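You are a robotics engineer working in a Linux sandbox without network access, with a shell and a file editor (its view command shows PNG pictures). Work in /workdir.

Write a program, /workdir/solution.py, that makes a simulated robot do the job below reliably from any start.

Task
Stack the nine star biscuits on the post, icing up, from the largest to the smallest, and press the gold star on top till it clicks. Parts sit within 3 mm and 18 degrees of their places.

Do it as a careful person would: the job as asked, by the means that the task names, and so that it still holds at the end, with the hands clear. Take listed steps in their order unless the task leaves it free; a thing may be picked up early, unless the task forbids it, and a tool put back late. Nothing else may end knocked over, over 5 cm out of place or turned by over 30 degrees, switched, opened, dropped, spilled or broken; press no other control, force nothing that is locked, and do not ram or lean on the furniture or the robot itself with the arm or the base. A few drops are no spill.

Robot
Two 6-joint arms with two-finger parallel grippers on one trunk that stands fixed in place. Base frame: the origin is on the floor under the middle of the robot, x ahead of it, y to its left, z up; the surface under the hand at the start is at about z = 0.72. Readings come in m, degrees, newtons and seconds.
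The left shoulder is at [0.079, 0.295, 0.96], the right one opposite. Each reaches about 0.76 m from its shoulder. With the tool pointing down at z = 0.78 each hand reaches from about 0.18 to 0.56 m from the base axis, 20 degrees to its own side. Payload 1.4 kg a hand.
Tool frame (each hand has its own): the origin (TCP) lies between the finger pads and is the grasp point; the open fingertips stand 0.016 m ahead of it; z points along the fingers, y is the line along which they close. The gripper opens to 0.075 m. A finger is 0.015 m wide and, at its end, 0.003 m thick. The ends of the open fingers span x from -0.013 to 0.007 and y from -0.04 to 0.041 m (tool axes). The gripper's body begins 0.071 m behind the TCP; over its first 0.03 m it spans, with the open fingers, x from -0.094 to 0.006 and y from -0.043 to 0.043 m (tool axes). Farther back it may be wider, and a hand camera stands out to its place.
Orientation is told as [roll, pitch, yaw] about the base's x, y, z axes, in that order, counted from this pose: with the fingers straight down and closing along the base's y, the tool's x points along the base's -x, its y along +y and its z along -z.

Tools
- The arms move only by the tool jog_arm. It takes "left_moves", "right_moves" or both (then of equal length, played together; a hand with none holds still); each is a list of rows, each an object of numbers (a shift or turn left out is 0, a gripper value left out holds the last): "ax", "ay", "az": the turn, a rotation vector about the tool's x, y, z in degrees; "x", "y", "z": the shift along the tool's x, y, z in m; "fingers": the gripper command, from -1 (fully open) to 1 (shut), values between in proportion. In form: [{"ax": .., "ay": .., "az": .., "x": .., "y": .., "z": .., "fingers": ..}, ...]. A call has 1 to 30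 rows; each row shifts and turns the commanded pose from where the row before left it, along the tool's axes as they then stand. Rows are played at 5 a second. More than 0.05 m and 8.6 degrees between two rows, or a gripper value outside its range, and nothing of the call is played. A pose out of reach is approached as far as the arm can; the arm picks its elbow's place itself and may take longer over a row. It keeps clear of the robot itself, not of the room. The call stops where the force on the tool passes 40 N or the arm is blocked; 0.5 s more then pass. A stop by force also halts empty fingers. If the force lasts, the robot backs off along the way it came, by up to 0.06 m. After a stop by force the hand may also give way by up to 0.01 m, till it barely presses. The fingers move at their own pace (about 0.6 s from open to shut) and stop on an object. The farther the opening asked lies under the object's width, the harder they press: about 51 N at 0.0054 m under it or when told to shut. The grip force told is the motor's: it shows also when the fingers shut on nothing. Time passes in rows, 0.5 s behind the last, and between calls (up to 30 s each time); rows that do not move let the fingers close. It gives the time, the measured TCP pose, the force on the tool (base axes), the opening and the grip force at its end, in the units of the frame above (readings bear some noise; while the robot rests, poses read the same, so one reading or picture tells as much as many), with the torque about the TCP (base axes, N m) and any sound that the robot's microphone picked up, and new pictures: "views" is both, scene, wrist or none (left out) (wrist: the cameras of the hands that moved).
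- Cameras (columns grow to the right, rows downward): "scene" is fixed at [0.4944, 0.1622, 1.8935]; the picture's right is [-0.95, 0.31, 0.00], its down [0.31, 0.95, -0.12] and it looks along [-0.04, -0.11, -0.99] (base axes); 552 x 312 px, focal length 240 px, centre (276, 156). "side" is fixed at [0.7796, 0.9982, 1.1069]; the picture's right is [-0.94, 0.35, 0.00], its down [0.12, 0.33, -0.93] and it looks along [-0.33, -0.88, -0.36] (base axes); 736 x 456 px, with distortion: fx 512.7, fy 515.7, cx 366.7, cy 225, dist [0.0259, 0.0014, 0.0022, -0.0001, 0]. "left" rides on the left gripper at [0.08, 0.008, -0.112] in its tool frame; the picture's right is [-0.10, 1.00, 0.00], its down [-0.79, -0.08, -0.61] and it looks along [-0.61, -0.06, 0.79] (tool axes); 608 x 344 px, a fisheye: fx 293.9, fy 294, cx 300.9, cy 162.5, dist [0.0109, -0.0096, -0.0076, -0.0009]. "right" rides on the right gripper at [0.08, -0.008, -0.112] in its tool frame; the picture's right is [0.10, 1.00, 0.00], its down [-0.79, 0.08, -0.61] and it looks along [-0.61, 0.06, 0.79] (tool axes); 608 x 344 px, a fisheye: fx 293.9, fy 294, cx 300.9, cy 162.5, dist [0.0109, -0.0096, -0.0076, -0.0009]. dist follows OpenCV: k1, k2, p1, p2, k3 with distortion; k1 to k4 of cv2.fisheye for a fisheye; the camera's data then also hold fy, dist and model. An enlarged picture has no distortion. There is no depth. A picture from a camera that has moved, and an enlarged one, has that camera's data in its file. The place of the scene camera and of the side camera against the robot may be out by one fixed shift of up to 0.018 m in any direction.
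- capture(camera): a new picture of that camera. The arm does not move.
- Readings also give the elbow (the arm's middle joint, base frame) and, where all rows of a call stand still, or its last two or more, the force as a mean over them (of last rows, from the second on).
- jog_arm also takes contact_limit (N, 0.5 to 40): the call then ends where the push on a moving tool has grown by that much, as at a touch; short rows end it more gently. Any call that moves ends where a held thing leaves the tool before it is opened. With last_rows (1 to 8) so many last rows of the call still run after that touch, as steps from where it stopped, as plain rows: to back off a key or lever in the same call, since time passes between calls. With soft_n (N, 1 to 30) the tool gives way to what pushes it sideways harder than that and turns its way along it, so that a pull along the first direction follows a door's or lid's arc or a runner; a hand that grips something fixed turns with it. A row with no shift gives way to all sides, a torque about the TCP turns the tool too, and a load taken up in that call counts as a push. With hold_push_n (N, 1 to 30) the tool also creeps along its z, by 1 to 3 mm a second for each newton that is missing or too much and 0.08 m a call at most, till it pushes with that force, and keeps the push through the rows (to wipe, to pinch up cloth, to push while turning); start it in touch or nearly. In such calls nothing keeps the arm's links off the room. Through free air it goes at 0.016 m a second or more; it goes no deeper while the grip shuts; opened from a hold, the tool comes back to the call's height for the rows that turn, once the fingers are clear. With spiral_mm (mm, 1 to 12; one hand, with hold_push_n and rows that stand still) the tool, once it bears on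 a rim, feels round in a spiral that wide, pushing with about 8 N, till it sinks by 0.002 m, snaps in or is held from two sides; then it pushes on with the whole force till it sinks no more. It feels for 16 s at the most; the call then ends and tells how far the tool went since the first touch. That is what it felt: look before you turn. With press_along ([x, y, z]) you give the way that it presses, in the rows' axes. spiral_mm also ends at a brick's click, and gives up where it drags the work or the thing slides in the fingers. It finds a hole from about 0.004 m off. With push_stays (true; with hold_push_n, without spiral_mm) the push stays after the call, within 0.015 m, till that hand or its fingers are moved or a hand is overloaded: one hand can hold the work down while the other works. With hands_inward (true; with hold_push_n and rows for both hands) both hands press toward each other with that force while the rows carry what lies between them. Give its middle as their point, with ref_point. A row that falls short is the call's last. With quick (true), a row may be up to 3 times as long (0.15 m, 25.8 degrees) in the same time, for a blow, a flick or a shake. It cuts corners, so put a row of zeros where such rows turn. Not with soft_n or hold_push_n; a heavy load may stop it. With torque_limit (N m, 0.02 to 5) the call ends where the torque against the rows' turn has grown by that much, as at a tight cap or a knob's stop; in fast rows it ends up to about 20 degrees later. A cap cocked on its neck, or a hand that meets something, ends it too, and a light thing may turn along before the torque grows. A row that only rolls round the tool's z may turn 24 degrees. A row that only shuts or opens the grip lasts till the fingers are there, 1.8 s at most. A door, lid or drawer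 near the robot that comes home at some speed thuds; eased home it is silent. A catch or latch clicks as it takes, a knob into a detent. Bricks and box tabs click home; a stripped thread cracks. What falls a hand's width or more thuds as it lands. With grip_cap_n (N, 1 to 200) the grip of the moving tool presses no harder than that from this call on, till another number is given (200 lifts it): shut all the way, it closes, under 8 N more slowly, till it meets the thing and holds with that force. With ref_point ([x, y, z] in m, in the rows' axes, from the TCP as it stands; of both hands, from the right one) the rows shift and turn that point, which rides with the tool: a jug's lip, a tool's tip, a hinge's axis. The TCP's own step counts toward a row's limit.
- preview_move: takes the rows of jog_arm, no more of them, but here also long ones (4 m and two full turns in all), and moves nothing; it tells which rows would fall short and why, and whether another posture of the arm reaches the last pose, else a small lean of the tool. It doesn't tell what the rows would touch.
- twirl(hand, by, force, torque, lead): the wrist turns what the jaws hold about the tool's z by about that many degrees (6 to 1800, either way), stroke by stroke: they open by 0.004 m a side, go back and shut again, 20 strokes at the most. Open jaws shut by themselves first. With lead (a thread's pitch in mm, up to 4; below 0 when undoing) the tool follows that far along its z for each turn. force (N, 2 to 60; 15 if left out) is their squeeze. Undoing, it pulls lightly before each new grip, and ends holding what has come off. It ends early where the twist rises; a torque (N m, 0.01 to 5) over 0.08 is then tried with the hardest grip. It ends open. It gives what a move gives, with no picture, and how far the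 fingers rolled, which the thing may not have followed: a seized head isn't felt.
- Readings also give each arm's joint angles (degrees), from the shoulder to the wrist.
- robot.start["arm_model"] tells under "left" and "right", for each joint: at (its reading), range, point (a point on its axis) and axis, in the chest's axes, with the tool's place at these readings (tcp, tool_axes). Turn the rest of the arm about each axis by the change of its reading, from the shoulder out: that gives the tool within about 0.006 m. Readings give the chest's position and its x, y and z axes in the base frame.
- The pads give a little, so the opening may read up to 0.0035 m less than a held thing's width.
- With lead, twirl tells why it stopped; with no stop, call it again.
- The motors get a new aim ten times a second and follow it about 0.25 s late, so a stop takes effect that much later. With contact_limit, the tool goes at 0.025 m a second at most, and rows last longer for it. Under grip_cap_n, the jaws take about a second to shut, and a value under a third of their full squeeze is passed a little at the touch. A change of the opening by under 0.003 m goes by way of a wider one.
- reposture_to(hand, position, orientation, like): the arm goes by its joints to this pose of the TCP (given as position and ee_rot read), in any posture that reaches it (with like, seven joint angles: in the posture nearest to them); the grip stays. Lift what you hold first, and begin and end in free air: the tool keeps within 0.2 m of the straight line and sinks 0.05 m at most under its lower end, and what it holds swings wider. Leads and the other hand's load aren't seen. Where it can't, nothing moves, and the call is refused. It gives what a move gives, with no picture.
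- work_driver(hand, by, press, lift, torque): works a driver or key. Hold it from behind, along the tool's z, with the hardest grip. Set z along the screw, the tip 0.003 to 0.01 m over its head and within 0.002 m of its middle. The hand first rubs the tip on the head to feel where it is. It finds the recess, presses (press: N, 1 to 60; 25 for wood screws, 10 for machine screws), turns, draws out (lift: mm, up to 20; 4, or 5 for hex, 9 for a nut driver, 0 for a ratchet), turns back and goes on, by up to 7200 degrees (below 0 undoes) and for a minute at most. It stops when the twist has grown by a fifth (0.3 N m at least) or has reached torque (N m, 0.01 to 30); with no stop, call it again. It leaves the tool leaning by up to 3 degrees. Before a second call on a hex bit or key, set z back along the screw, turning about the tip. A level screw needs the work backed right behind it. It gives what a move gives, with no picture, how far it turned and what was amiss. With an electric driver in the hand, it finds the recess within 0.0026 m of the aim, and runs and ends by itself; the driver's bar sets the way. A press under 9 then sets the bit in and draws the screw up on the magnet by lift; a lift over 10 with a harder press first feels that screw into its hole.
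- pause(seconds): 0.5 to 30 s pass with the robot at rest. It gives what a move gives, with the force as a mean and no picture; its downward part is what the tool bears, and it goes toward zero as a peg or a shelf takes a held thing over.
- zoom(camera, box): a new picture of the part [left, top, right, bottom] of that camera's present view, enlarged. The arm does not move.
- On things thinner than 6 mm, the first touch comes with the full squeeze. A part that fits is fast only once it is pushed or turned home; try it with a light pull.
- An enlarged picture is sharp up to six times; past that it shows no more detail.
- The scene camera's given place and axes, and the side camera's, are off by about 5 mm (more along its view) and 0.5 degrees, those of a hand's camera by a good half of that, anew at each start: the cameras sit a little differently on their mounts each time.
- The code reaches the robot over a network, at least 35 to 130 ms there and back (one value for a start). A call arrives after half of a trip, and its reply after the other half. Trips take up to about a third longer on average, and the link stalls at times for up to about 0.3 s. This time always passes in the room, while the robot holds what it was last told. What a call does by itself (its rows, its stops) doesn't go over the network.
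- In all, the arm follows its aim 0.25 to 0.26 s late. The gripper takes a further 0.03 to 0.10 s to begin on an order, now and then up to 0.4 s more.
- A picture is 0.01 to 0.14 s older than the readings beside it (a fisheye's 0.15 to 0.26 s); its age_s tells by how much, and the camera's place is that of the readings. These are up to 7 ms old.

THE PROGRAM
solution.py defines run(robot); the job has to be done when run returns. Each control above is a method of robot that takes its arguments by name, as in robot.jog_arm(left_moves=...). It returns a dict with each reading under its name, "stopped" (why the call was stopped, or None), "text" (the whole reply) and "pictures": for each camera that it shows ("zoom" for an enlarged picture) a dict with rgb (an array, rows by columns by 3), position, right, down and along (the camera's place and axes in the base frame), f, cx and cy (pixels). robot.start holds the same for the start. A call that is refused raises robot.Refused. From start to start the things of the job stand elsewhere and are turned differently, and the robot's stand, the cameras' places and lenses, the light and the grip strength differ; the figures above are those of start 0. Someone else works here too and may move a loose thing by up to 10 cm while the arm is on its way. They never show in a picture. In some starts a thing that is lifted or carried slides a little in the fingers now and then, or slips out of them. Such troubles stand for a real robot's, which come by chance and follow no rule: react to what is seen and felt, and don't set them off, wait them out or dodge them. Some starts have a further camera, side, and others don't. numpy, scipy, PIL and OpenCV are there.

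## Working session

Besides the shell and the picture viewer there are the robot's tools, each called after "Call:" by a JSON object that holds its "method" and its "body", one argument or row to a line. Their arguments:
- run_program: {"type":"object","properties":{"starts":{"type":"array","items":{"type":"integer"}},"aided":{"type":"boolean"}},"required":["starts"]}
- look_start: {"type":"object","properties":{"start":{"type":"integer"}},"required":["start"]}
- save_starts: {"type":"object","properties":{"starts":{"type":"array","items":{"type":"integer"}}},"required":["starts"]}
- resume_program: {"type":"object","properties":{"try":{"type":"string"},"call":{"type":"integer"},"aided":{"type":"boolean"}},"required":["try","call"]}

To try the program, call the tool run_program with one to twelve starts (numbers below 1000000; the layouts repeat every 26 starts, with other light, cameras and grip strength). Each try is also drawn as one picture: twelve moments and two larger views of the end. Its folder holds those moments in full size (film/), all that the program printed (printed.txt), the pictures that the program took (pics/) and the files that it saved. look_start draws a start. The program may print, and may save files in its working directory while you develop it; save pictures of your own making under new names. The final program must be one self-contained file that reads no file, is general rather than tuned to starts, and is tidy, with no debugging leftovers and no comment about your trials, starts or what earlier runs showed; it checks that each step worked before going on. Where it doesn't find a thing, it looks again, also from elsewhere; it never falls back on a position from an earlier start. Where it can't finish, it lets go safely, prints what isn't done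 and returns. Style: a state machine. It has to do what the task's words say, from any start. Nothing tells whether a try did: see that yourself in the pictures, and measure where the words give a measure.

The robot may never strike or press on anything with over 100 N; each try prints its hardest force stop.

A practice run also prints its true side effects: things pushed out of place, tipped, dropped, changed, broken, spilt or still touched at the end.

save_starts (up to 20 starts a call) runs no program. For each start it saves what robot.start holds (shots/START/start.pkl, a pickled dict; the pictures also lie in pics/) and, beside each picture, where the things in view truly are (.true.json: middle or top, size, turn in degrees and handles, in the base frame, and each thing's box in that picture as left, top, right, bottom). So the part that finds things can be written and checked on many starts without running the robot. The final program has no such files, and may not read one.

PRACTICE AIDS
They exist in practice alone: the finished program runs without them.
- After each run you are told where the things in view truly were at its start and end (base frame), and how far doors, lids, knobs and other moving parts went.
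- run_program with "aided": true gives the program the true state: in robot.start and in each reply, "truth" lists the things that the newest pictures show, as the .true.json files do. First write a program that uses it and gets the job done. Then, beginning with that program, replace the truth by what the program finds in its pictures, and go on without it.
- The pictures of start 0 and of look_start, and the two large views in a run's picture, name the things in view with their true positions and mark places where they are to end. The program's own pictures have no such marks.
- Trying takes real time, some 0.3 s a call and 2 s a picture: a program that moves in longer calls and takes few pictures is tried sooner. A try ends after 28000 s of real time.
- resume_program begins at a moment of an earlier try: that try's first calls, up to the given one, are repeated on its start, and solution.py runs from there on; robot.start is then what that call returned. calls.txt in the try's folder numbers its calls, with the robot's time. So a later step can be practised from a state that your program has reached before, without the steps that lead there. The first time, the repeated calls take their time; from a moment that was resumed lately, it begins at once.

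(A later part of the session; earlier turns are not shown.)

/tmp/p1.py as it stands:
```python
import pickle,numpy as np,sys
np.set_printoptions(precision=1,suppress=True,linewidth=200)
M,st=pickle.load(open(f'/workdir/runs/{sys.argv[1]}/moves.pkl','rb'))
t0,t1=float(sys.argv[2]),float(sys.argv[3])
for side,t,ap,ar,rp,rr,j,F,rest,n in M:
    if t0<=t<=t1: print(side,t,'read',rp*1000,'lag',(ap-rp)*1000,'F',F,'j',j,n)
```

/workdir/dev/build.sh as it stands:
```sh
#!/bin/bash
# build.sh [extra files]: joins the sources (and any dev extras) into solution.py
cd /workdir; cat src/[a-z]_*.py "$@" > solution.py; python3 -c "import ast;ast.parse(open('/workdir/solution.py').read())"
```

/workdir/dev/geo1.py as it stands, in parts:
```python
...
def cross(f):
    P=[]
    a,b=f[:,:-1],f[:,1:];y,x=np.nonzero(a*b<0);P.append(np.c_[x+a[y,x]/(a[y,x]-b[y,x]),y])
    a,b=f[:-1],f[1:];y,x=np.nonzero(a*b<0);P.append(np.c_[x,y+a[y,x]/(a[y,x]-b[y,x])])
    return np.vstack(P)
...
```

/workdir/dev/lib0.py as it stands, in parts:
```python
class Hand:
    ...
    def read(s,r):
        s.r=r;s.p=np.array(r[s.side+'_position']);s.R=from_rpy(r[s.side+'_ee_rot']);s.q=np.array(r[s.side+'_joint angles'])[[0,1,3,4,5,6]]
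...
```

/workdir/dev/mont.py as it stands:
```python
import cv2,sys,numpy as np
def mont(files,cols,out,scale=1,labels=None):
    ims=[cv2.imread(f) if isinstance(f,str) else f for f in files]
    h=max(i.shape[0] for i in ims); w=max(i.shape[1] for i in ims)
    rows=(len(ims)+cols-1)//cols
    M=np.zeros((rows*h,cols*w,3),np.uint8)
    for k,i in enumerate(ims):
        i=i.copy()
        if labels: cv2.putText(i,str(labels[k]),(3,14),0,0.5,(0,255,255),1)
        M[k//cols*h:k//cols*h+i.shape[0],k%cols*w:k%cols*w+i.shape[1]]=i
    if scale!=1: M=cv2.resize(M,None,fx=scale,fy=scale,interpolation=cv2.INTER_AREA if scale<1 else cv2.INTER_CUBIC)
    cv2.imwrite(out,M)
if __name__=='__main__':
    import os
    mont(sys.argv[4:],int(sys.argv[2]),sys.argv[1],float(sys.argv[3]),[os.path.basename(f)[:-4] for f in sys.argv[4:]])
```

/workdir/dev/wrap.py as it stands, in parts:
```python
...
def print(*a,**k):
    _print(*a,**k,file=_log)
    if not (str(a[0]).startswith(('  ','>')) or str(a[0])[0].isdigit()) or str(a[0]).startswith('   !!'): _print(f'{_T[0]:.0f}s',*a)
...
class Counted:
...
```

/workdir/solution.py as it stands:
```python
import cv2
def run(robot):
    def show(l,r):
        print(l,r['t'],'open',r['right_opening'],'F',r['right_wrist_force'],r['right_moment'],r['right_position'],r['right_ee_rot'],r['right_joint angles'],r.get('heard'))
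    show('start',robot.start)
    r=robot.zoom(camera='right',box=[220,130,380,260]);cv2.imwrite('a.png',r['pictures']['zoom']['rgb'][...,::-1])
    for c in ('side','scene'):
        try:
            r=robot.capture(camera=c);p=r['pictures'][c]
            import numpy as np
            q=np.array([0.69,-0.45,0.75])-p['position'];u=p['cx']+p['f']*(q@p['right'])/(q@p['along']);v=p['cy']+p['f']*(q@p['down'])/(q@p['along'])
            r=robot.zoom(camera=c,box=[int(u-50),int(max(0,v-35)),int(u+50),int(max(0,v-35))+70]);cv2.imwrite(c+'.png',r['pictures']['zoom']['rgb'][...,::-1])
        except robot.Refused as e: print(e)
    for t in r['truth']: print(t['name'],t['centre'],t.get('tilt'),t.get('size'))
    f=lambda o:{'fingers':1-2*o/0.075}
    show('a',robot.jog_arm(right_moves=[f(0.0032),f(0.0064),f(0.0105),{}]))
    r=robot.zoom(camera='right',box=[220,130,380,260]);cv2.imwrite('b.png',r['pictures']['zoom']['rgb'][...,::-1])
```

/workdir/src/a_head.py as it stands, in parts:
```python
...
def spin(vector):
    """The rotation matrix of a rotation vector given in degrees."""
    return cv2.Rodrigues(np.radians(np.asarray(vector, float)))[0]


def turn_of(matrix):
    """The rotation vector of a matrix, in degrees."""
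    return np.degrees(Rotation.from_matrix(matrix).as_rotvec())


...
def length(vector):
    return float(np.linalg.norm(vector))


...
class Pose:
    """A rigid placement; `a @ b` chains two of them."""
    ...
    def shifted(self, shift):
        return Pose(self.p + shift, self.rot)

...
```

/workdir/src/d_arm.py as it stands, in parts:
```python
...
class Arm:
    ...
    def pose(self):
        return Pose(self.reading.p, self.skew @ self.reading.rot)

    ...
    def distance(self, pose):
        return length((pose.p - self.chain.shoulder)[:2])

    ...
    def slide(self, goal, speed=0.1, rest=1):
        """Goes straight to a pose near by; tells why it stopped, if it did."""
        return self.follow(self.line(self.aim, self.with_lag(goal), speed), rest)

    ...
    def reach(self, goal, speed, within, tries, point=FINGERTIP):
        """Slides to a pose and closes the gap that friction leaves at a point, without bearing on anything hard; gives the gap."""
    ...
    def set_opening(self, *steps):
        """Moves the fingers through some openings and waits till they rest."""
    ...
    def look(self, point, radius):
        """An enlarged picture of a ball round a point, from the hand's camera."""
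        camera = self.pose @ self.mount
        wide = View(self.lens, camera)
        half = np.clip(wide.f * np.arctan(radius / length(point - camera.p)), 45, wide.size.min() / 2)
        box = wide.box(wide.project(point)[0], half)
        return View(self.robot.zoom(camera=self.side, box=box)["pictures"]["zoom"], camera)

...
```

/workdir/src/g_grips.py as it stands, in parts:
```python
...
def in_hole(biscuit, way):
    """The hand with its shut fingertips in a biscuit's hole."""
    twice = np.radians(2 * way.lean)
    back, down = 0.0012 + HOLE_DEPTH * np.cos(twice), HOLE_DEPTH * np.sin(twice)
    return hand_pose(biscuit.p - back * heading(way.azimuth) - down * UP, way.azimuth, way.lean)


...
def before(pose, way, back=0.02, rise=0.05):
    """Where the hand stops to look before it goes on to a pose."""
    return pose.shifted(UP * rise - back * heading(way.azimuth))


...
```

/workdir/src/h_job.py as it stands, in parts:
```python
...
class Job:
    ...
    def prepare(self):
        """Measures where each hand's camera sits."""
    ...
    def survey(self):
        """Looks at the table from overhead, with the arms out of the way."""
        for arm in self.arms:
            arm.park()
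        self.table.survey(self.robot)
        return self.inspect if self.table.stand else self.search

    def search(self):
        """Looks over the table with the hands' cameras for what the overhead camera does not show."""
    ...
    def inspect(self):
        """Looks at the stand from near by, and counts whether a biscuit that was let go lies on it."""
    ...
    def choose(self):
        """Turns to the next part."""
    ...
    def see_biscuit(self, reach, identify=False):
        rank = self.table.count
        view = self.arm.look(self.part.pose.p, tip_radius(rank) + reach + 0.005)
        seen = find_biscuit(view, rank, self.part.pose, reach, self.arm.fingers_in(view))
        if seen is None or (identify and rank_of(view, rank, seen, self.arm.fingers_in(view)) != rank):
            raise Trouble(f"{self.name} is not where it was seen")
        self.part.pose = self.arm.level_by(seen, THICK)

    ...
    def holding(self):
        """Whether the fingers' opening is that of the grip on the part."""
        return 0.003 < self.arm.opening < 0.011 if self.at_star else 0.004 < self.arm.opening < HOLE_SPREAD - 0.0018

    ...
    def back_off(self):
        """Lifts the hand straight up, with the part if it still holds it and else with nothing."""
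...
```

View /workdir/dev/m.png

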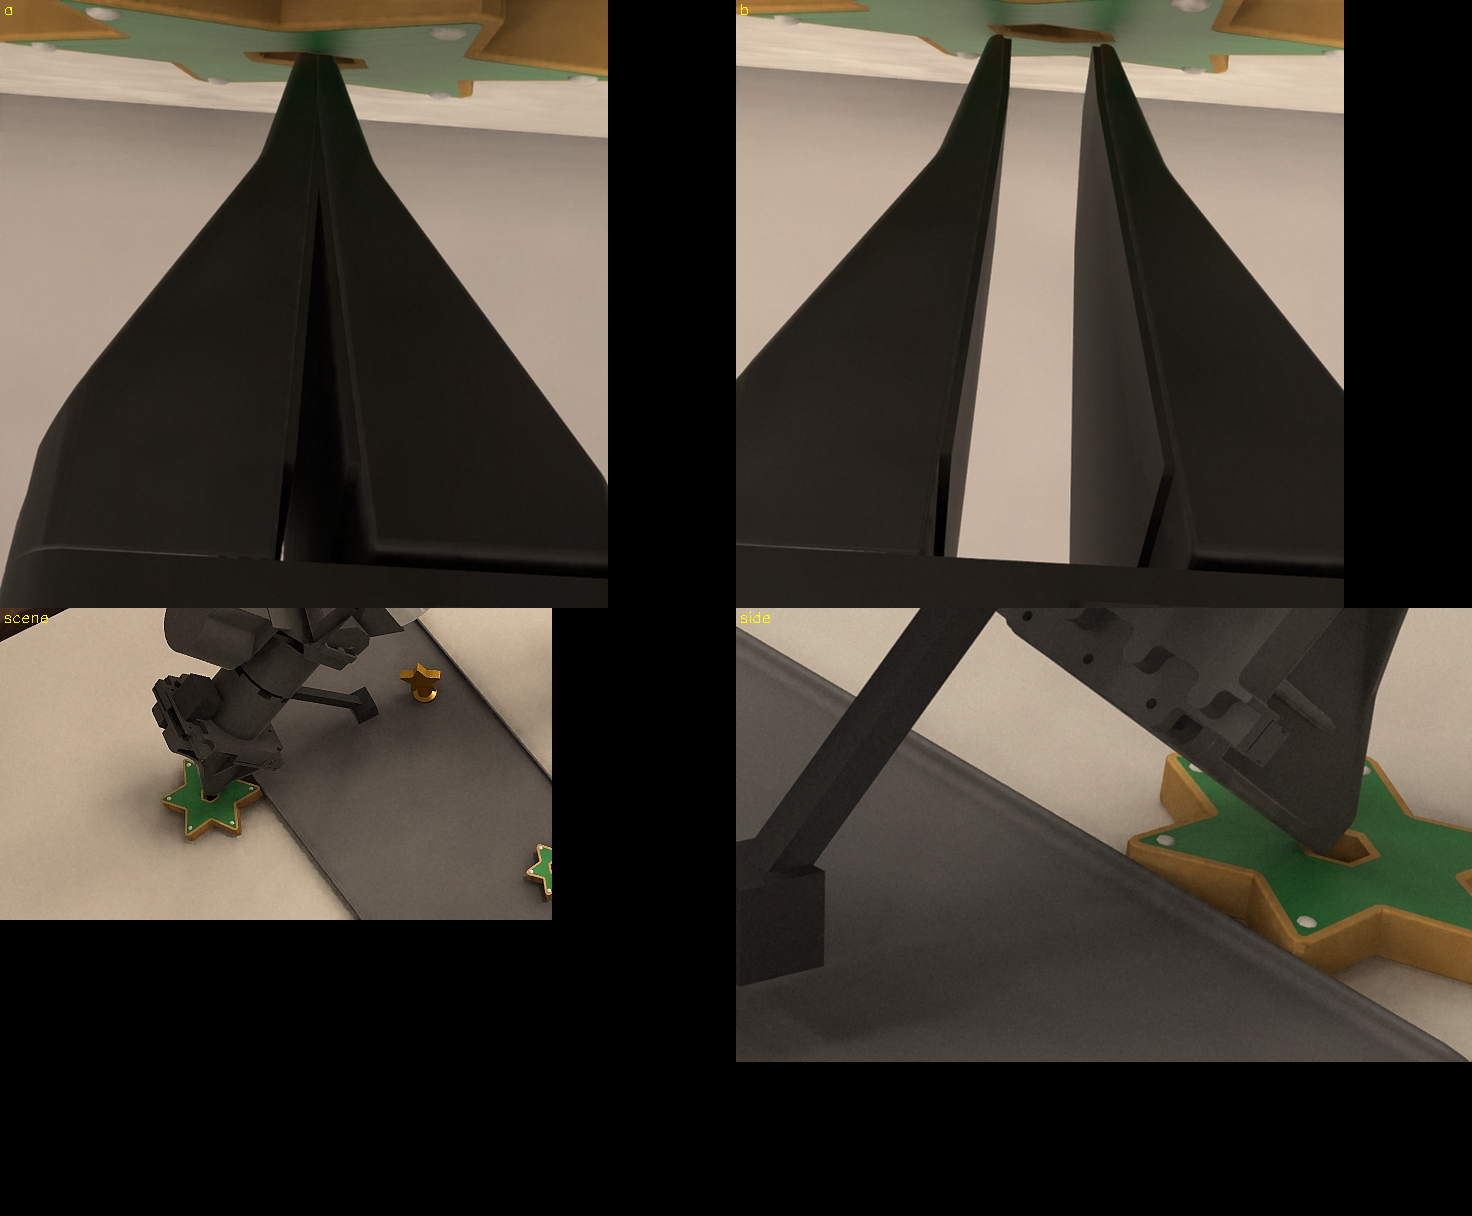

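```bash
cd /workdir; cat dev/base.py | head -40; cat > /tmp/p3.py <<'E'
import glob,re,pickle,sys,numpy as np
exec(''.join(open(f).read() for f in sorted(glob.glob('/workdir/src/[a-g]_*.py'))))
np.set_printoptions(precision=2,suppress=True,linewidth=200)
rows=[]
for d in sorted(sum([glob.glob(f'/workdir/runs/{p}_*') for p in ('026','027','032','039')],[])):
    M,st=pickle.load(open(d+'/moves.pkl','rb'))
    L=open(d+'/log.txt').read().split('\n')
    for i,l in enumerate(L):
        m=re.match(r'(\d+)s pick k=(\d) (\w+) az=(-?\d+) lean=(\d+)',l)
        if not m or 'None' in L[i+1] or 'biscuit' not in L[i+1]: continue
        n=int(re.search(r'\[(\d+)\]',L[i+1])[1]);t=int(m[1]);az=float(m[4]);side=m[3]
        B=pickle.load(open(f'{d}/look_{n:03d}.pkl','rb'));A=pickle.load(open(f'{d}/look_{n-1:03d}.pkl','rb'))
        mv=[x for x in M if x[0]==side]
        k=max(j for j,x in enumerate(mv) if x[1]<t+0.6)
        camB=Pose(*B['pose'][1:]);camA=Pose(*A['pose'][1:])
        dist=lambda x,c:abs(length(x[4]-c.p)-length(Pose(mv[k][4]).p-camA.p))
        kb=min(range(k+1,k+3),key=lambda j:dist(mv[j],camB))
        mountrot=np.array([[0.1*(1 if side=='right' else -1),1,0],[-0.79,0.08*(1 if side=='right' else -1),-0.61],[-0.61,0.06*(1 if side=='right' else -1),0.79]]).T
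        fr=spin(-UP*az)
        rB=Pose(*B['r'][1:]);g=[Pose(*x[1:]) for x in B['a'] if isinstance(x,tuple) and x[0]=='P'][0]
        skew=turn_of(Rotation.from_matrix(camB.rot@mountrot.T).as_matrix()@mv[kb][5].T)
        step=fr@(mv[kb][4]-mv[k][4])*1000;corr=fr@(rB.p-g.p)*1000
        sh=np.array([0.079,0.295*(1 if side=='left' else -1)])
        missed='missed' in ''.join(L[i+1:i+5])
        rows.append(np.r_[int(m[5]),length(rB.p[:2]-sh),fr@skew,step,corr,mv[kb][6][2],missed,kb-k,int(d.split('start')[1])])
R=np.array(rows);np.save('/tmp/picks.npy',R);print(len(R))
ok=np.linalg.norm(R[:,8:11],axis=1)<12
for lo,hi in((0,.35),(.35,.45),(.45,.55),(.55,.6),(.6,.64),(.64,.67),(.67,.8)):
    m=ok&(R[:,1]>=lo)&(R[:,1]<hi);X=R[m]
    print(lo,hi,m.sum(),'lean',X[:,0].mean().round(),'skew',X[:,2:5].mean(0),X[:,2:5].std(0),'step',X[:,5:8].mean(0),'corr',X[:,8:11].mean(0),X[:,8:11].std(0),'missed',X[:,12].sum())
X=R[ok];pred=np.cross(np.radians(X[:,2:5]),X[:,5:8])
for a in range(3): print(a,np.polyfit(-pred[:,a],X[:,8+a],1),np.corrcoef(-pred[:,a],X[:,8+a])[0,1])
print(R[R[:,1]>0.655])
E
python3 /tmp/p3.py
```

```text
import glob,pickle,json,sys,time
for f in sorted(glob.glob('/workdir/src/[a-z]_*.py')): exec(compile(open(f).read(),f,'exec'))
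from PIL import Image
np.set_printoptions(precision=1,suppress=True,linewidth=220)
def start(n): return pickle.load(open(f'/workdir/shots/{n}/start.pkl','rb'))
def truth(n):
    T={}
    for f in glob.glob(f'/workdir/shots/{n}/pics/*.true.json'):
        d=json.load(open(f));d=d if isinstance(d,list) else d['things']
        for t in d: T[(t['name'],tuple(t['centre']))]=t
    T=list(T.values())
    B=sorted([t for t in T if 'iced' in t['name']],key=lambda t:-max(t['size'][:2]))
    one=lambda s:([t for t in T if s in t['name']]+[None])[0]
    return B,one('stand'),one('finial'),[t for t in T if 'sheet' in t['name']]
def picture(run,n,name='zoom'):
    f=glob.glob(f'/workdir/runs/{run}_*/pics/{n:03d}_{name}.json')[0];d=json.load(open(f));d['rgb']=np.array(Image.open(f[:-4]+'png').convert('RGB'));return d
def draw(view,items):
    im=view.rgb[...,::-1].copy()
    for o,pose,col in items:
        for a in view.project(pose(o(view,pose)[0])): cv2.circle(im,(int(a[0]),int(a[1])),1,col,-1)
    return im
sys.path.insert(0,'/workdir/dev');from mont import mont
class Obj: pass
def look(path):
    d=pickle.load(open(path,'rb'));dec=lambda x:Pose(x[1],x[2]) if isinstance(x,tuple) and len(x)==3 and isinstance(x[0],str) else x
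    v=View(dict(rgb=cv2.imdecode(d['png'],1),f=d['f'],cx=d['centre'][0],cy=d['centre'][1]),dec(d['pose']))
    return d['name'],v,[dec(x) for x in d['a']],dec(d['r'])
324
0 0.35 42 lean 41.0 skew [-0.61  0.24  0.  ] [2.13 1.42 0.07] step [ 19.45   0.09 -39.58] corr [0.23 0.08 0.25] [0.81 1.04 0.44] missed 0.0
0.35 0.45 84 lean 42.0 skew [-0.37  1.05 -0.01] [1.91 2.03 0.09] step [ 20.45  -2.02 -38.2 ] corr [ 0.21 -0.32  0.24] [0.63 1.58 0.43] missed 1.0
0.45 0.55 101 lean 42.0 skew [-0.22  0.76 -0.01] [2.   1.66 0.1 ] step [ 21.18  -1.26 -39.22] corr [ 0.32 -0.38  0.41] [0.7  1.55 0.43] missed 0.0
0.55 0.6 43 lean 42.0 skew [ 0.09  0.62 -0.01] [2.2  2.05 0.12] step [ 22.74  -0.69 -38.93] corr [ 0.57 -0.64  0.5 ] [0.88 1.72 0.46] missed 0.0
0.6 0.64 24 lean 42.0 skew [0.01 1.77 0.02] [2.18 1.71 0.1 ] step [ 23.49   0.07 -38.98] corr [ 0.54 -0.08  0.48] [0.79 2.   0.4 ] missed 0.0
0.64 0.67 20 lean 46.0 skew [-0.17  1.84  0.03] [2.04 1.8  0.1 ] step [ 25.18  -2.46 -31.16] corr [ 0.89 -1.41  0.64] [2.15 2.31 1.13] missed 0.0
0.67 0.8 8 lean 51.0 skew [2.95 5.34 0.11] [1.81 0.3  0.06] step [ 24.23  -3.45 -23.78] corr [ 3.51 -0.01  0.76] [1.73 1.43 0.65] missed 5.0
0 [0.18 0.34] 0.21340451318668993
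1 [ 0.11 -0.39] 0.09015982792772749
2 [0.08 0.35] 0.12599677289122982
[[ 52.     0.67   0.3   -0.01   0.06  33.21   1.87 -24.6   -0.02  -0.89   0.39  43.8    0.     1.    36.  ]
 [ 52.     0.66  -0.08  -0.13   0.07  21.84  -0.01 -22.6    0.62  -2.23   0.47  37.8    0.     1.    36.  ]
 [ 52.     0.7    4.13   5.3    0.16  19.21  -3.5  -32.9    3.17  -0.35   0.14  41.1    1.     1.    54.  ]
 [ 52.     0.69   4.17   5.63   0.17  22.45 -11.84 -14.3    2.51  -0.68   1.96  42.7    0.     1.    54.  ]
 [ 48.     0.66  -3.45   0.19  -0.11  17.09   2.68 -47.3   -0.49   0.24  -0.03  41.2    0.     1.    66.  ]
 [ 48.     0.66  -4.36   0.73  -0.17  23.39 -11.77 -26.7   -1.13   1.77   0.33  34.5    0.     2.    66.  ]
 [ 52.     0.67   0.32  -0.12   0.05  23.1    5.4  -23.5   -0.42  -0.79  -0.09  46.     0.     2.    71.  ]
 [ 48.     0.66   2.11  -0.17   0.03  14.06  -1.87 -32.4   -0.57  -4.6    0.52  41.5    0.     1.    55.  ]
 [ 48.     0.68  -1.12   4.89  -0.01  23.38  -3.28 -30.6    3.57  -0.17   0.95  40.4    0.     1.    67.  ]
 [ 42.     0.67   0.84   4.81  -0.03  37.11 -15.19 -28.9    3.99  -0.03   2.06  35.4    0.     2.    46.  ]
 [ 48.     0.67   4.33   3.18   0.08  19.24  -9.88 -32.3   -0.43  -5.2    0.51  43.5    0.     1.    51.  ]
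 [ 52.     0.7    3.93   5.33   0.22  23.     0.3  -29.    10.67   0.14   9.89  37.9    1.     1.    28.  ]
 [ 52.     0.7    3.95   5.35   0.14  26.17  -1.59 -23.5    3.43   0.93   0.54  40.6    1.     2.    28.  ]
 [ 48.     0.69   3.74   5.25   0.07  23.86  -1.44 -49.7    7.33   0.71   0.03  36.1    1.     2.    28.  ]
 [ 52.     0.69   1.06   5.93   0.05  17.81   2.55 -15.3    0.88   2.61   0.28  42.6    1.     2.    28.  ]
 [ 48.     0.66   0.77   4.55   0.06  30.67 -14.88 -23.2   -0.17  -0.87   2.48  51.3    0.     1.    72.  ]
 [ 42.     0.66   2.46   5.48  -0.06  20.76  18.58 -30.5   11.94  -2.97   6.42  38.4    0.     1.    73.  ]
 [ 48.     0.67  -2.01   4.37   0.27  33.86  -9.11 -22.7    2.86  -5.74   2.48  43.8    0.     2.    79.  ]
 [ 52.     0.7    3.75   5.06   0.17  29.02  -5.29 -15.5    4.39  -2.69   0.59  37.6    1.     2.    80.  ]
 [ 52.     0.69   3.9    5.34   0.17  31.91  -3.23  -8.4    2.79  -0.44   1.55  42.     0.     2.    80.  ]
 [ 48.     0.66   2.03  -0.24   0.1   16.76  -5.23 -33.4   -0.28  -2.95   1.46  41.3    0.     2.    81.  ]]
```

```bash
cd /workdir; cat > dev/x6.py <<'E'
def run(robot):
    J=Job(Counted(robot));J.prepare();J.survey();J.inspect()
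    out=open('stress.txt','w',buffering=1);tot={v:[0,0,0] for v in 'BCD'}
    allb=list(J.table.biscuits)
    J.part=max(allb,key=lambda p:min(a.distance(p.pose) for a in J.arms));J.table.next_part=lambda:J.part
    J.table.count=int(round(J.part.rank))
    s=J.choose()
    while s not in (J.pick,J.give_up): s=s()
    for cyc in range(12):
        v='BCD'[cyc%3]
        try:
            if cyc:
                J.tries=0;s=J.approach
                while s not in (J.pick,J.give_up): s=s()
            arm,way=J.arm,J.way;fr=spin(-UP*way.azimuth)
            arm.set_opening(0.0);cs=[]
            for rise in (0.028,0.012):
                arm.reach(before(in_hole(J.part.pose, way), way, 0.0, rise), 0.1 if rise>0.02 else 0.04, 0.003, 1)
                p=J.part.pose.p;J.see_biscuit(0.01);cs.append(np.round(fr@(J.part.pose.p-p)*1000,1))
            g=in_hole(J.part.pose, way)
            arm.reach(before(g,way,{'B':0,'C':-0.0012,'D':-0.0024}[v],0.0),0.03,0.0009,5)
            p0=arm.pose.p;lag=fr@(arm.aim.p-arm.reading.p)*1000;at=fr@(arm.pose(FINGERTIP)-g(FINGERTIP))*1000
            cv2.imwrite(f'in_{cyc:02d}.jpg',arm.look(J.part.pose.p,0.02).rgb[...,::-1])
            arm.set_opening(0.0032,0.0064,HOLE_SPREAD);o=arm.opening;d=fr@(arm.pose.p-p0)*1000;ok=J.holding();ok2=False
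            if ok:
                h=arm.pose
                arm.slide(before(arm.pose, way, 0.0, 0.012), 0.06, 2);ok2=J.holding();o2=arm.opening
                arm.reach(h.shifted(UP*0.001),0.03,0.002,1)
            _print(v,way.lean,round(arm.distance(J.part.pose),3),*cs,'at',np.round(at,1),'lag',np.round(lag,1),'d',np.round(d,1),round(o*1000,1),ok2 and round(o2*1000,1),file=out)
            tot[v][0]+=1;tot[v][1]+=ok;tot[v][2]+=ok2
            arm.set_opening(0.002)
            arm.slide(arm.pose.shifted(UP*0.03),0.06)
        except Trouble as e:
            print('   trouble',e);J.back_off()
    print('result',tot)
E
dev/build.sh dev/wrap.py dev/x6.py
```

```text
(no output)
```

Call:
{"method": "run_program", "body": {
  "starts": [28,54,80,36]
}}

```text
start 28: the program ran to its end; ended at 641 s after 415 calls; force stops 0; side effects: none; picture: runs/046_start28/film.png
truly, at the start (base frame, m): iced star biscuit middle [0.673, -0.073, 0.726], turned -47.0 degrees; iced star biscuit middle [0.545, 0.36, 0.73], turned -32.0 degrees; iced star biscuit middle [0.548, 0.108, 0.73], turned 163.0 degrees; iced star biscuit middle [0.767, -0.49, 0.726], turned -10.0 degrees; iced star biscuit middle [0.289, -0.311, 0.726], turned -123.0 degrees; iced star biscuit middle [0.319, 0.024, 0.726], turned -96.0 degrees; iced star biscuit middle [0.591, 0.225, 0.73], turned 102.0 degrees; iced star biscuit middle [0.518, -0.222, 0.73], turned -109.0 degrees; iced star biscuit middle [0.399, 0.158, 0.726], turned 34.0 degrees; gold star finial middle [0.535, -0.448, 0.747], turned -31.0 degrees; biscuit tree stand middle [0.52, -0.07, 0.79], turned -90.0 degrees; baking sheet middle [0.582, 0.241, 0.724], turned -91.0 degrees; baking sheet middle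 [0.594, -0.357, 0.724], turned -83.0 degrees
truly, at the end (base frame, m): iced star biscuit middle [0.673, -0.073, 0.726], turned -47.0 degrees; iced star biscuit middle [0.545, 0.36, 0.73], turned -32.0 degrees; iced star biscuit middle [0.548, 0.108, 0.73], turned 163.0 degrees; iced star biscuit middle [0.766, -0.326, 0.726], turned 97.0 degrees; iced star biscuit middle [0.289, -0.311, 0.726], turned -123.0 degrees; iced star biscuit middle [0.319, 0.024, 0.726], turned -96.0 degrees; iced star biscuit middle [0.591, 0.225, 0.73], turned 102.0 degrees; iced star biscuit middle [0.515, -0.219, 0.73], turned -110.0 degrees; iced star biscuit middle [0.399, 0.158, 0.726], turned 34.0 degrees; gold star finial middle [0.529, -0.445, 0.747], turned -32.0 degrees; baking sheet middle [0.589, -0.355, 0.724], turned -84.0 degrees; biscuit tree stand middle [0.52, -0.07, 0.79], turned -90.0 degrees
266s    !! None stopped in row 3 (right hand): the arm was blocked (hand on something outside); the commanded pose is now the measured one
641s result {'B': [3, 2, 1], 'C': [3, 1, 1], 'D': [2, 2, 2]}

start 54: the program ran to its end; ended at 380 s after 272 calls; force stops 0; side effects: none; picture: runs/046_start54/film.png
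truly, at the start (base frame, m): iced star biscuit middle [0.673, -0.073, 0.726], turned -47.0 degrees; iced star biscuit middle [0.545, 0.36, 0.73], turned -32.0 degrees; iced star biscuit middle [0.548, 0.108, 0.73], turned 163.0 degrees; iced star biscuit middle [0.767, -0.49, 0.726], turned -10.0 degrees; iced star biscuit middle [0.289, -0.311, 0.726], turned -123.0 degrees; iced star biscuit middle [0.319, 0.024, 0.726], turned -96.0 degrees; iced star biscuit middle [0.591, 0.225, 0.73], turned 102.0 degrees; iced star biscuit middle [0.518, -0.222, 0.73], turned -109.0 degrees; iced star biscuit middle [0.399, 0.158, 0.726], turned 34.0 degrees; gold star finial middle [0.535, -0.448, 0.747], turned -31.0 degrees; biscuit tree stand middle [0.52, -0.07, 0.79], turned -90.0 degrees; baking sheet middle [0.594, -0.357, 0.724], turned -83.0 degrees
truly, at the end (base frame, m): iced star biscuit middle [0.673, -0.073, 0.726], turned -47.0 degrees; iced star biscuit middle [0.545, 0.36, 0.73], turned -32.0 degrees; iced star biscuit middle [0.548, 0.108, 0.73], turned 163.0 degrees; iced star biscuit middle [0.751, -0.406, 0.726], turned 94.0 degrees; iced star biscuit middle [0.289, -0.311, 0.726], turned -123.0 degrees; iced star biscuit middle [0.319, 0.024, 0.726], turned -96.0 degrees; iced star biscuit middle [0.591, 0.225, 0.73], turned 102.0 degrees; iced star biscuit middle [0.514, -0.22, 0.73], turned -111.0 degrees; iced star biscuit middle [0.399, 0.158, 0.726], turned 34.0 degrees; gold star finial middle [0.524, -0.446, 0.747], turned -33.0 degrees; baking sheet middle [0.585, -0.357, 0.724], turned -85.0 degrees; biscuit tree stand middle [0.52, -0.07, 0.79], turned -90.0 degrees
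380s result {'B': [1, 0, 0], 'C': [2, 2, 2], 'D': [2, 2, 1]}

start 80: the program ran to its end; ended at 296 s after 227 calls; force stops 0; side effects: none; picture: runs/046_start80/film.png
truly, at the start (base frame, m): iced star biscuit middle [0.673, -0.073, 0.726], turned -47.0 degrees; iced star biscuit middle [0.545, 0.36, 0.73], turned -32.0 degrees; iced star biscuit middle [0.548, 0.108, 0.73], turned 163.0 degrees; iced star biscuit middle [0.767, -0.49, 0.726], turned -10.0 degrees; iced star biscuit middle [0.289, -0.311, 0.726], turned -123.0 degrees; iced star biscuit middle [0.319, 0.024, 0.726], turned -96.0 degrees; iced star biscuit middle [0.591, 0.225, 0.73], turned 102.0 degrees; iced star biscuit middle [0.518, -0.222, 0.73], turned -109.0 degrees; iced star biscuit middle [0.399, 0.158, 0.726], turned 34.0 degrees; gold star finial middle [0.535, -0.448, 0.747], turned -31.0 degrees; biscuit tree stand middle [0.52, -0.07, 0.79], turned -90.0 degrees; baking sheet middle [0.594, -0.357, 0.724], turned -83.0 degrees
truly, at the end (base frame, m): iced star biscuit middle [0.673, -0.073, 0.726], turned -47.0 degrees; iced star biscuit middle [0.545, 0.36, 0.73], turned -32.0 degrees; iced star biscuit middle [0.548, 0.108, 0.73], turned 163.0 degrees; iced star biscuit middle [0.74, -0.461, 0.726], turned 2.0 degrees; iced star biscuit middle [0.289, -0.311, 0.726], turned -123.0 degrees; iced star biscuit middle [0.319, 0.024, 0.726], turned -96.0 degrees; iced star biscuit middle [0.591, 0.225, 0.73], turned 102.0 degrees; iced star biscuit middle [0.511, -0.218, 0.73], turned -113.0 degrees; iced star biscuit middle [0.399, 0.158, 0.726], turned 34.0 degrees; gold star finial middle [0.516, -0.445, 0.747], turned -33.0 degrees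; baking sheet middle [0.579, -0.358, 0.724], turned -87.0 degrees; biscuit tree stand middle [0.52, -0.07, 0.79], turned -90.0 degrees
296s result {'B': [2, 2, 2], 'C': [4, 4, 4], 'D': [1, 1, 1]}

start 36: the program ran to its end; ended at 565 s after 402 calls; force stops 0; side effects: none; picture: runs/046_start36/film.png
truly, at the start (base frame, m): iced star biscuit middle [0.688, 0.025, 0.726], turned -24.0 degrees; iced star biscuit middle [0.481, 0.474, 0.73], turned -31.0 degrees; iced star biscuit middle [0.563, 0.257, 0.73], turned -71.0 degrees; iced star biscuit middle [0.616, -0.154, 0.73], turned -39.0 degrees; iced star biscuit middle [0.508, -0.332, 0.73], turned -39.0 degrees; iced star biscuit middle [0.373, 0.277, 0.726], turned 51.0 degrees; iced star biscuit middle [0.759, 0.224, 0.726], turned -147.0 degrees; iced star biscuit middle [0.503, -0.096, 0.73], turned 154.0 degrees; iced star biscuit middle [0.372, 0.082, 0.726], turned -4.0 degrees; gold star finial middle [0.295, -0.1, 0.743], turned 66.0 degrees; biscuit tree stand middle [0.47, 0.08, 0.79], turned -90.0 degrees; baking sheet middle [0.52, 0.355, 0.724], turned -90.0 degrees; baking sheet middle [0.564, -0.203, 0.724], turned -92.0 degrees
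truly, at the end (base frame, m): iced star biscuit middle [0.688, 0.025, 0.726], turned -24.0 degrees; iced star biscuit middle [0.481, 0.474, 0.73], turned -31.0 degrees; iced star biscuit middle [0.557, 0.262, 0.73], turned -82.0 degrees; iced star biscuit middle [0.616, -0.154, 0.73], turned -39.0 degrees; iced star biscuit middle [0.508, -0.332, 0.73], turned -39.0 degrees; iced star biscuit middle [0.373, 0.277, 0.726], turned 51.0 degrees; iced star biscuit middle [0.74, 0.208, 0.726], turned -116.0 degrees; iced star biscuit middle [0.503, -0.096, 0.73], turned 154.0 degrees; iced star biscuit middle [0.372, 0.082, 0.726], turned -4.0 degrees; gold star finial middle [0.295, -0.1, 0.743], turned 66.0 degrees; baking sheet middle [0.52, 0.355, 0.724], turned -90.0 degrees; biscuit tree stand middle [0.47, 0.08, 0.79], turned -90.0 degrees; baking sheet middle [0.564, -0.203, 0.724], turned -92.0 degrees
565s result {'B': [4, 3, 3], 'C': [4, 3, 3], 'D': [3, 3, 3]}
```

```bash
cd /workdir; for s in 28 54 80 36; do echo $s; cat runs/046_start$s/stress.txt; grep -h trouble runs/046_start$s/log.txt; done; grep -B22 -A3 '!!' runs/046_start28/log.txt
```

```text
28
B 52 0.725 [5.5 0.3 3.7] [ 5.7 -0.5 -3.5] at [-0.1  0.3 -1.4] lag [-2.9  0.7 -4.1] d [ 4.1 -0.1  6.6] 10.1 False
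C 52 0.719 [ 4.2 -1.2  0.5] [ 3.3 -1.1 -1. ] at [ -4.   -0.7 -16.1] lag [0. 0. 0.] d [ 6.7 -0.8 12.4] 10.1 False
D 52 0.716 [ 3.8 -1.  -0.5] [ 1.6  0.4 -1.5] at [ 3.2 -0.2 -0.2] lag [ -5.6   1.1 -18.6] d [0.1 0.4 2. ] 6.6 6.6
B 52 0.72 [ 4.5  2.3 -0.4] [ 3.3 -0.7 -0.1] at [-0.3 -0.4 -0.5] lag [ -4.8  -0.8 -16.7] d [0.7 0.1 3. ] 7.4 False
C 52 0.72 [ 5.6 -0.8  1.6] [ 4.4 -1.2 -2.3] at [1.4 0.4 2.1] lag [ -3.    0.1 -15.2] d [ 1.6 -0.2  3.8] 10.1 False
B 52 0.716 [ 4.6 -3.4 -0.1] [ 3.3 -0.3 -1.3] at [-0.5 -0.4  0. ] lag [ -4.3  -3.5 -20.1] d [1.3 0.4 1.3] 6.2 6.2
C 52 0.706 [ 4.9 -2.2  0.2] [ 0.4 -0.  -0.5] at [1.7 0.1 0.1] lag [ -1.9  -3.5 -16. ] d [-0.   0.4  1.4] 6.6 6.6
D 52 0.707 [ 3.6 -3.6 -1. ] [ 1.1 -0.2  0.1] at [ 2.2  0.2 -0.9] lag [ -2.   -4.3 -18.5] d [1.7 0.1 1.6] 6.2 6.2
   trouble biscuit 4 is not where it was seen
   trouble biscuit 4 is not where it was seen
   trouble biscuit 4 is not where it was seen
   trouble biscuit 4 is not where it was seen
54
C 52 0.711 [2.4 1.4 0.6] [ 2.   0.2 -1.3] at [1.1 0.6 0.3] lag [ 1.   3.  -4.4] d [2.1 0.4 2.1] 7.3 7.8
D 52 0.717 [ 3.5 -1.7 -0.2] [ 4.1 -1.2  0.3] at [ 1.1  0.9 -0.6] lag [ 0.2  1.9 -1.3] d [0.2 0.8 2.9] 7.0 False
B 52 0.717 [3.  2.9 0. ] [ 2.6 -0.6 -0.8] at [ 0.6 -0.1 -0.2] lag [-2.3  3.2 -5.7] d [0.7 2.1 5.2] 10.1 False
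D 52 0.716 [ 3.6  0.2 -0.2] [ 4.2 -0.5 -1. ] at [2.5 0.3 0.5] lag [-5.  -1.  -8.1] d [0.1 0.  1.4] 6.5 6.5
C 52 0.704 [ 2.1 -1.2 -0.4] [ 2.6 -2.3 -0.9] at [ 1.7 -0.1 -0.2] lag [-1.   0.3 -3.8] d [0.1 0.7 1.8] 6.5 6.8
   trouble biscuit 4 is not where it was seen
   trouble biscuit 4 is not where it was seen
   trouble biscuit 4 is not where it was seen
   trouble biscuit 4 is not where it was seen
   trouble biscuit 4 is not where it was seen
   trouble biscuit 4 is not where it was seen
   trouble biscuit 4 is not where it was seen
80
C 52 0.71 [ 5.6 -1.2  6.2] [ 1.4 -0.8 -0.4] at [ 1.5 -0.7  0.2] lag [-2.6 -0.4 -4.5] d [ 1.1 -0.   2.1] 7.3 7.7
B 52 0.709 [ 3.   1.5 -0.1] [ 0.6  0.3 -0.4] at [0.5 0.2 0.5] lag [-2.5  1.5 -5.1] d [0.3 0.  1. ] 7.3 7.3
C 52 0.714 [12.9 -6.1 17.2] [ -4.5   1.5 -17.2] at [ 0.7  0.3 -0.3] lag [-1.   1.7 -0.1] d [-0.8  0.3  0.8] 6.6 6.6
C 52 0.71 [8.3 0.3 6.7] [ 2.5 -1.5 -0.3] at [ 1.6 -0.7  0.4] lag [-2.5  2.5 -5.6] d [0.6 0.  0.6] 6.6 6.6
B 52 0.708 [ 3.9 -0.1  2. ] [ 2.9  0.  -0.8] at [-0.7 -0.1  0. ] lag [ -2.5   2.3 -11.7] d [ 1.8 -0.7  0.6] 6.6 6.6
C 52 0.706 [4.9 0.7 3.2] [ 0.9 -0.3 -0.4] at [ 0.8  0.4 -0.2] lag [-2.2  1.4 -8.1] d [ 0.8 -0.3  0.4] 6.6 6.6
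D 52 0.706 [3.  1.9 0.1] [ 0.5 -0.5 -0.6] at [ 2.6 -0.4 -0.1] lag [-1.3  0.6 -6.1] d [-0.  -0.5  0.8] 6.6 6.6
   trouble biscuit 4 is not where it was seen
   trouble biscuit 4 is not where it was seen
   trouble biscuit 4 is not where it was seen
   trouble biscuit 4 is not where it was seen
   trouble biscuit 4 is not where it was seen
36
B 48 0.68 [-0.  -1.2  1.1] [-0.2  0.4 -0.6] at [ 0.5 -0.7 -0.6] lag [-1.4 -0.  -5.3] d [1.9 0.1 2.7] 6.5 6.5
C 48 0.674 [ 0.2 -1.8  0.3] [ 0.  -0.1 -0.2] at [ 2.   0.1 -0.4] lag [ 0.1 -2.4 -4.8] d [ 2.9 -0.2  2. ] 6.5 6.5
D 48 0.678 [ 0.3 -3.1  0.1] [-0.3 -0.1  0. ] at [ 1.9  0.  -0.8] lag [-3.4 -2.8 -8.2] d [2.  0.1 2.4] 6.5 6.5
B 48 0.682 [-0.  -2.9 -0. ] [0.1 0.1 0.2] at [ 0.3  0.  -0.8] lag [-2.9 -0.5 -5.2] d [1.8 0.  3.5] 7.5 7.5
C 48 0.681 [-0.3  0.2  0.5] [ 0.2 -0.1  0.2] at [ 0.8 -0.4  0.5] lag [-1.9 -0.3 -6.2] d [2.7 0.2 5.4] 11.0 False
B 52 0.685 [0.9 3.1 0.4] [-0.9 -0.   0.1] at [-0.2  0.6 -0.2] lag [ 2.2  2.3 -3.8] d [ 5.3 -1.1  7.4] 11.0 False
C 52 0.687 [-1.3  0.8 -0.5] [-0.1 -0.1  0.3] at [ 0.9 -0.  -0.8] lag [-1.3  3.  -8.5] d [ 3.  -0.7  2.8] 7.3 7.3
D 52 0.688 [0.1 1.6 0.2] [-0.   0.4  0.3] at [ 3.4 -0.3  0.5] lag [-0.8  2.4 -6.1] d [ 1.8 -0.4  1.8] 6.7 6.7
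B 52 0.693 [ 0.4 -0.9  1.7] [-1.4  2.7 -1.9] at [-0.1 -0.4  0.4] lag [ 1.9  3.6 -1.6] d [3.8 0.2 1.3] 6.5 6.5
C 52 0.686 [0.6 2.9 1.2] [-0.5 -0.1 -0.4] at [ 2.2 -0.1  0.3] lag [ 0.4  4.  -5.4] d [1.6 0.  2.5] 7.5 7.5
D 52 0.686 [0.1 3.2 1. ] [ 0.1 -0.3  0.2] at [ 3.  -0.1  0.5] lag [-0.6  4.2 -8.8] d [ 1.3 -0.3  0.4] 6.7 6.7
   trouble biscuit 7 is not where it was seen
   [22] biscuit [0.97] 348 [-0.5  2.4 -0.6] [0.2 0.3 0.5]
174s pull k=3 right az=-15 lean=56 r30 s3 open=0.0 calls=111
   [23] biscuit [0.98] 354 [ 2.3  3.1 -2.2] [0.5 0.4 0.2]
   [24] biscuit [0.95] 343 [ 4.1 -5.5  0.3] [-0.4 -0.5 -0. ]
   settle 0 0.9 [-0.9  0.2 -0.1] 0.7
   [25] biscuit [0.96] 347 [2.3 3.  1.8] [ 0.1 -0.  -0.5]
195s pull k=3 right az=-13 lean=54 r30 s5 open=0.0 calls=125
   [26] biscuit [0.98] 354 [ 1.9 -0.6 -2.2] [0.1 0.  0.2]
   [27] biscuit [0.95] 341 [ 3.7 -2.4 -0.7] [-0.   0.  -0.1]
   settle 3 1.2 [ 0.9  0.1 -0.7] 0.3
   [28] biscuit [0.98] 351 [3.1 6.3 1.9] [ 0.2 -0.1 -0.9]
218s scout k=3 right az=-11 lean=36 r0 s90 open=0.0 calls=140
   [29] biscuit [0.98] 351 [ 4.8  6.3 -7.9] [0.6 0.1 0.6]
222s pull k=3 right az=-11 lean=36 r0 s90 open=0.0 calls=142
   [30] biscuit [0.98] 352 [-3.8 -5.5  5.3] [-0.6 -0.2 -0.6]
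   [31] biscuit [0.96] 344 [ 4.2 -2.9 -0.6] [-0.1  0.1 -0.1]
   settle 4 1.4 [-0.9  0.4 -1. ] 0.6
   [32] biscuit [0.96] 347 [4.3 7.1 2.3] [ 0.2 -0.1 -0.6]
247s approach k=3 right az=-6 lean=52 r0 s0 open=0.0 calls=157
   [33] biscuit [0.97] 348 [ 1.2  2.  -0.9] [ 0.2 -0.2  0.2]
   [34] biscuit [0.97] 349 [ 4.1 -1.6  0.5] [ 0.  -0.  -0.1]
   [35] biscuit [0.88] 318 [ 3.2 -1.5 -0.9] [-0.1 -0.1 -0.1]
   !! None stopped in row 3 (right hand): the arm was blocked (hand on something outside); the commanded pose is now the measured one
   settle 4 16.9 [ 5.2  0.2 16.1] 0.7
271s approach k=3 right az=-6 lean=52 r0 s0 open=2.0 calls=175
   [36] biscuit [0.98] 342 [-8.5  1.1  1.2] [-0.   0.1 -0.1]
```

```bash
cd /workdir; grep -n -B3 trouble runs/046_start80/log.txt | head -40; grep -n -B6 -A6 '17.2' runs/046_start80/log.txt | head -40; grep -n -B2 trouble runs/046_start54/log.txt | grep None; grep -n -B2 trouble runs/046_start28/log.txt | grep None
```

```text
22-   [9] biscuit [0.95] 343 [ 1.6 -1.4 -0.7] [ 0.1 -0.4  0.1]
23-   [10] biscuit [0.96] 344 [ 3.5 -0.5  0.2] [-0. -0. -0.]
24-   [11] biscuit [0.27] 75 None
25:   trouble biscuit 4 is not where it was seen
--
32-   [15] biscuit [0.96] 346 [-3.9 -0.8  0.7] [-0.1  0.   1.7]
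33-   [16] biscuit [0.97] 348 [ 2.4 -1.4  0.3] [-0.1 -0.1 -0. ]
34-   [17] biscuit [0.69] 250 None
35:   trouble biscuit 4 is not where it was seen
--
47-   [24] biscuit [0.97] 349 [-9.5  1.3 -1.8] [ 0.1  0.3 -0.1]
48-   [25] biscuit [0.96] 344 [2.  3.  1.3] [ 0.2 -0.   0.3]
49-   [26] biscuit [0.35] 113 None
50:   trouble biscuit 4 is not where it was seen
--
52-   [27] biscuit [0.96] 347 [-3.3 -1.6  0.7] [-0.1 -0.1 -0.3]
53-   [28] biscuit [0.97] 348 [ 5.2 -2.9  0.1] [-0.2 -0.2  0. ]
54-   [29] biscuit [0.14] 42 None
55:   trouble biscuit 4 is not where it was seen
--
62-   [33] biscuit [0.96] 347 [-6.3  0.2  1. ] [-0.1 -0.  -0.4]
63-   [34] biscuit [0.97] 348 [3.8 2.4 0. ] [0.1 0.  0.2]
64-   [35] biscuit [0.13] 36 None
65:   trouble biscuit 4 is not where it was seen
24-   [11] biscuit [0.34] 108 None
62-   [33] biscuit [0.41] 149 None
81-   [44] biscuit [0.59] 208 None
86-   [47] biscuit [0.23] 75 None
91-   [50] biscuit [0.46] 149 None
96-   [53] biscuit [0.29] 92 None
106-   [59] biscuit [0.56] 184 None
110-   [60] biscuit [0.52] 178 None
115-   [63] biscuit [0.6] 211 None
120-   [66] biscuit [0.52] 186 None
133-   [73] biscuit [0.28] 99 None
```

```bash
cd /workdir; r=runs/046_start80; sed -n 36,46p $r/log.txt; python3 dev/mont.py dev/m.png 3 0.8 $r/ov_011.jpg $r/ov_017.jpg $r/ov_026.jpg $r/ov_029.jpg $r/ov_022.jpg $r/ov_023.jpg runs/046_start28/in_01.jpg runs/046_start28/in_02.jpg runs/046_start28/in_04.jpg;  python3 /tmp/p1.py 046_start80 105 185 | cut -c1-150
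```

```text
122s approach k=3 right az=-2 lean=52 r0 s0 open=0.0 calls=87
   [18] biscuit [0.97] 349 [-2.7  1.5 -0.2] [-0. -0.  0.]
   [19] biscuit [0.96] 345 [ 3.   1.4 -0.1] [0.  0.  0.2]
   [20] biscuit [0.84] 304 [ 0.6  0.3 -0.4] [-0.   0.1  0. ]
   settle 1 0.7 [-0.5 -0.1 -0.5] 0.3
141s approach k=3 right az=-2 lean=52 r0 s0 open=2.1 calls=104
   [21] biscuit [0.97] 348 [-4.4  0.1  0.4] [ 0.  -0.1 -2.5]
   [22] biscuit [0.88] 302 [14.5 -5.  18.3] [-0.7 -2.7 -0. ]
   [23] biscuit [0.97] 348 [ -6.5   1.4 -17.3] [ 0.5  2.5 -0. ]
   settle 2 0.7 [ 0.5 -0.2  0.3] 1.9
168s approach k=3 right az=6 lean=52 r0 s0 open=2.1 calls=123Traceback (most recent call last):
  File "/tmp/p1.py", line 3, in <module>
    M,st=pickle.load(open(f'/workdir/runs/{sys.argv[1]}/moves.pkl','rb'))
                     ~~~~^^^^^^^^^^^^^^^^^^^^^^^^^^^^^^^^^^^^^^^^^^^^^^^
FileNotFoundError: [Errno 2] No such file or directory: '/workdir/runs/046_start80/moves.pkl'
```

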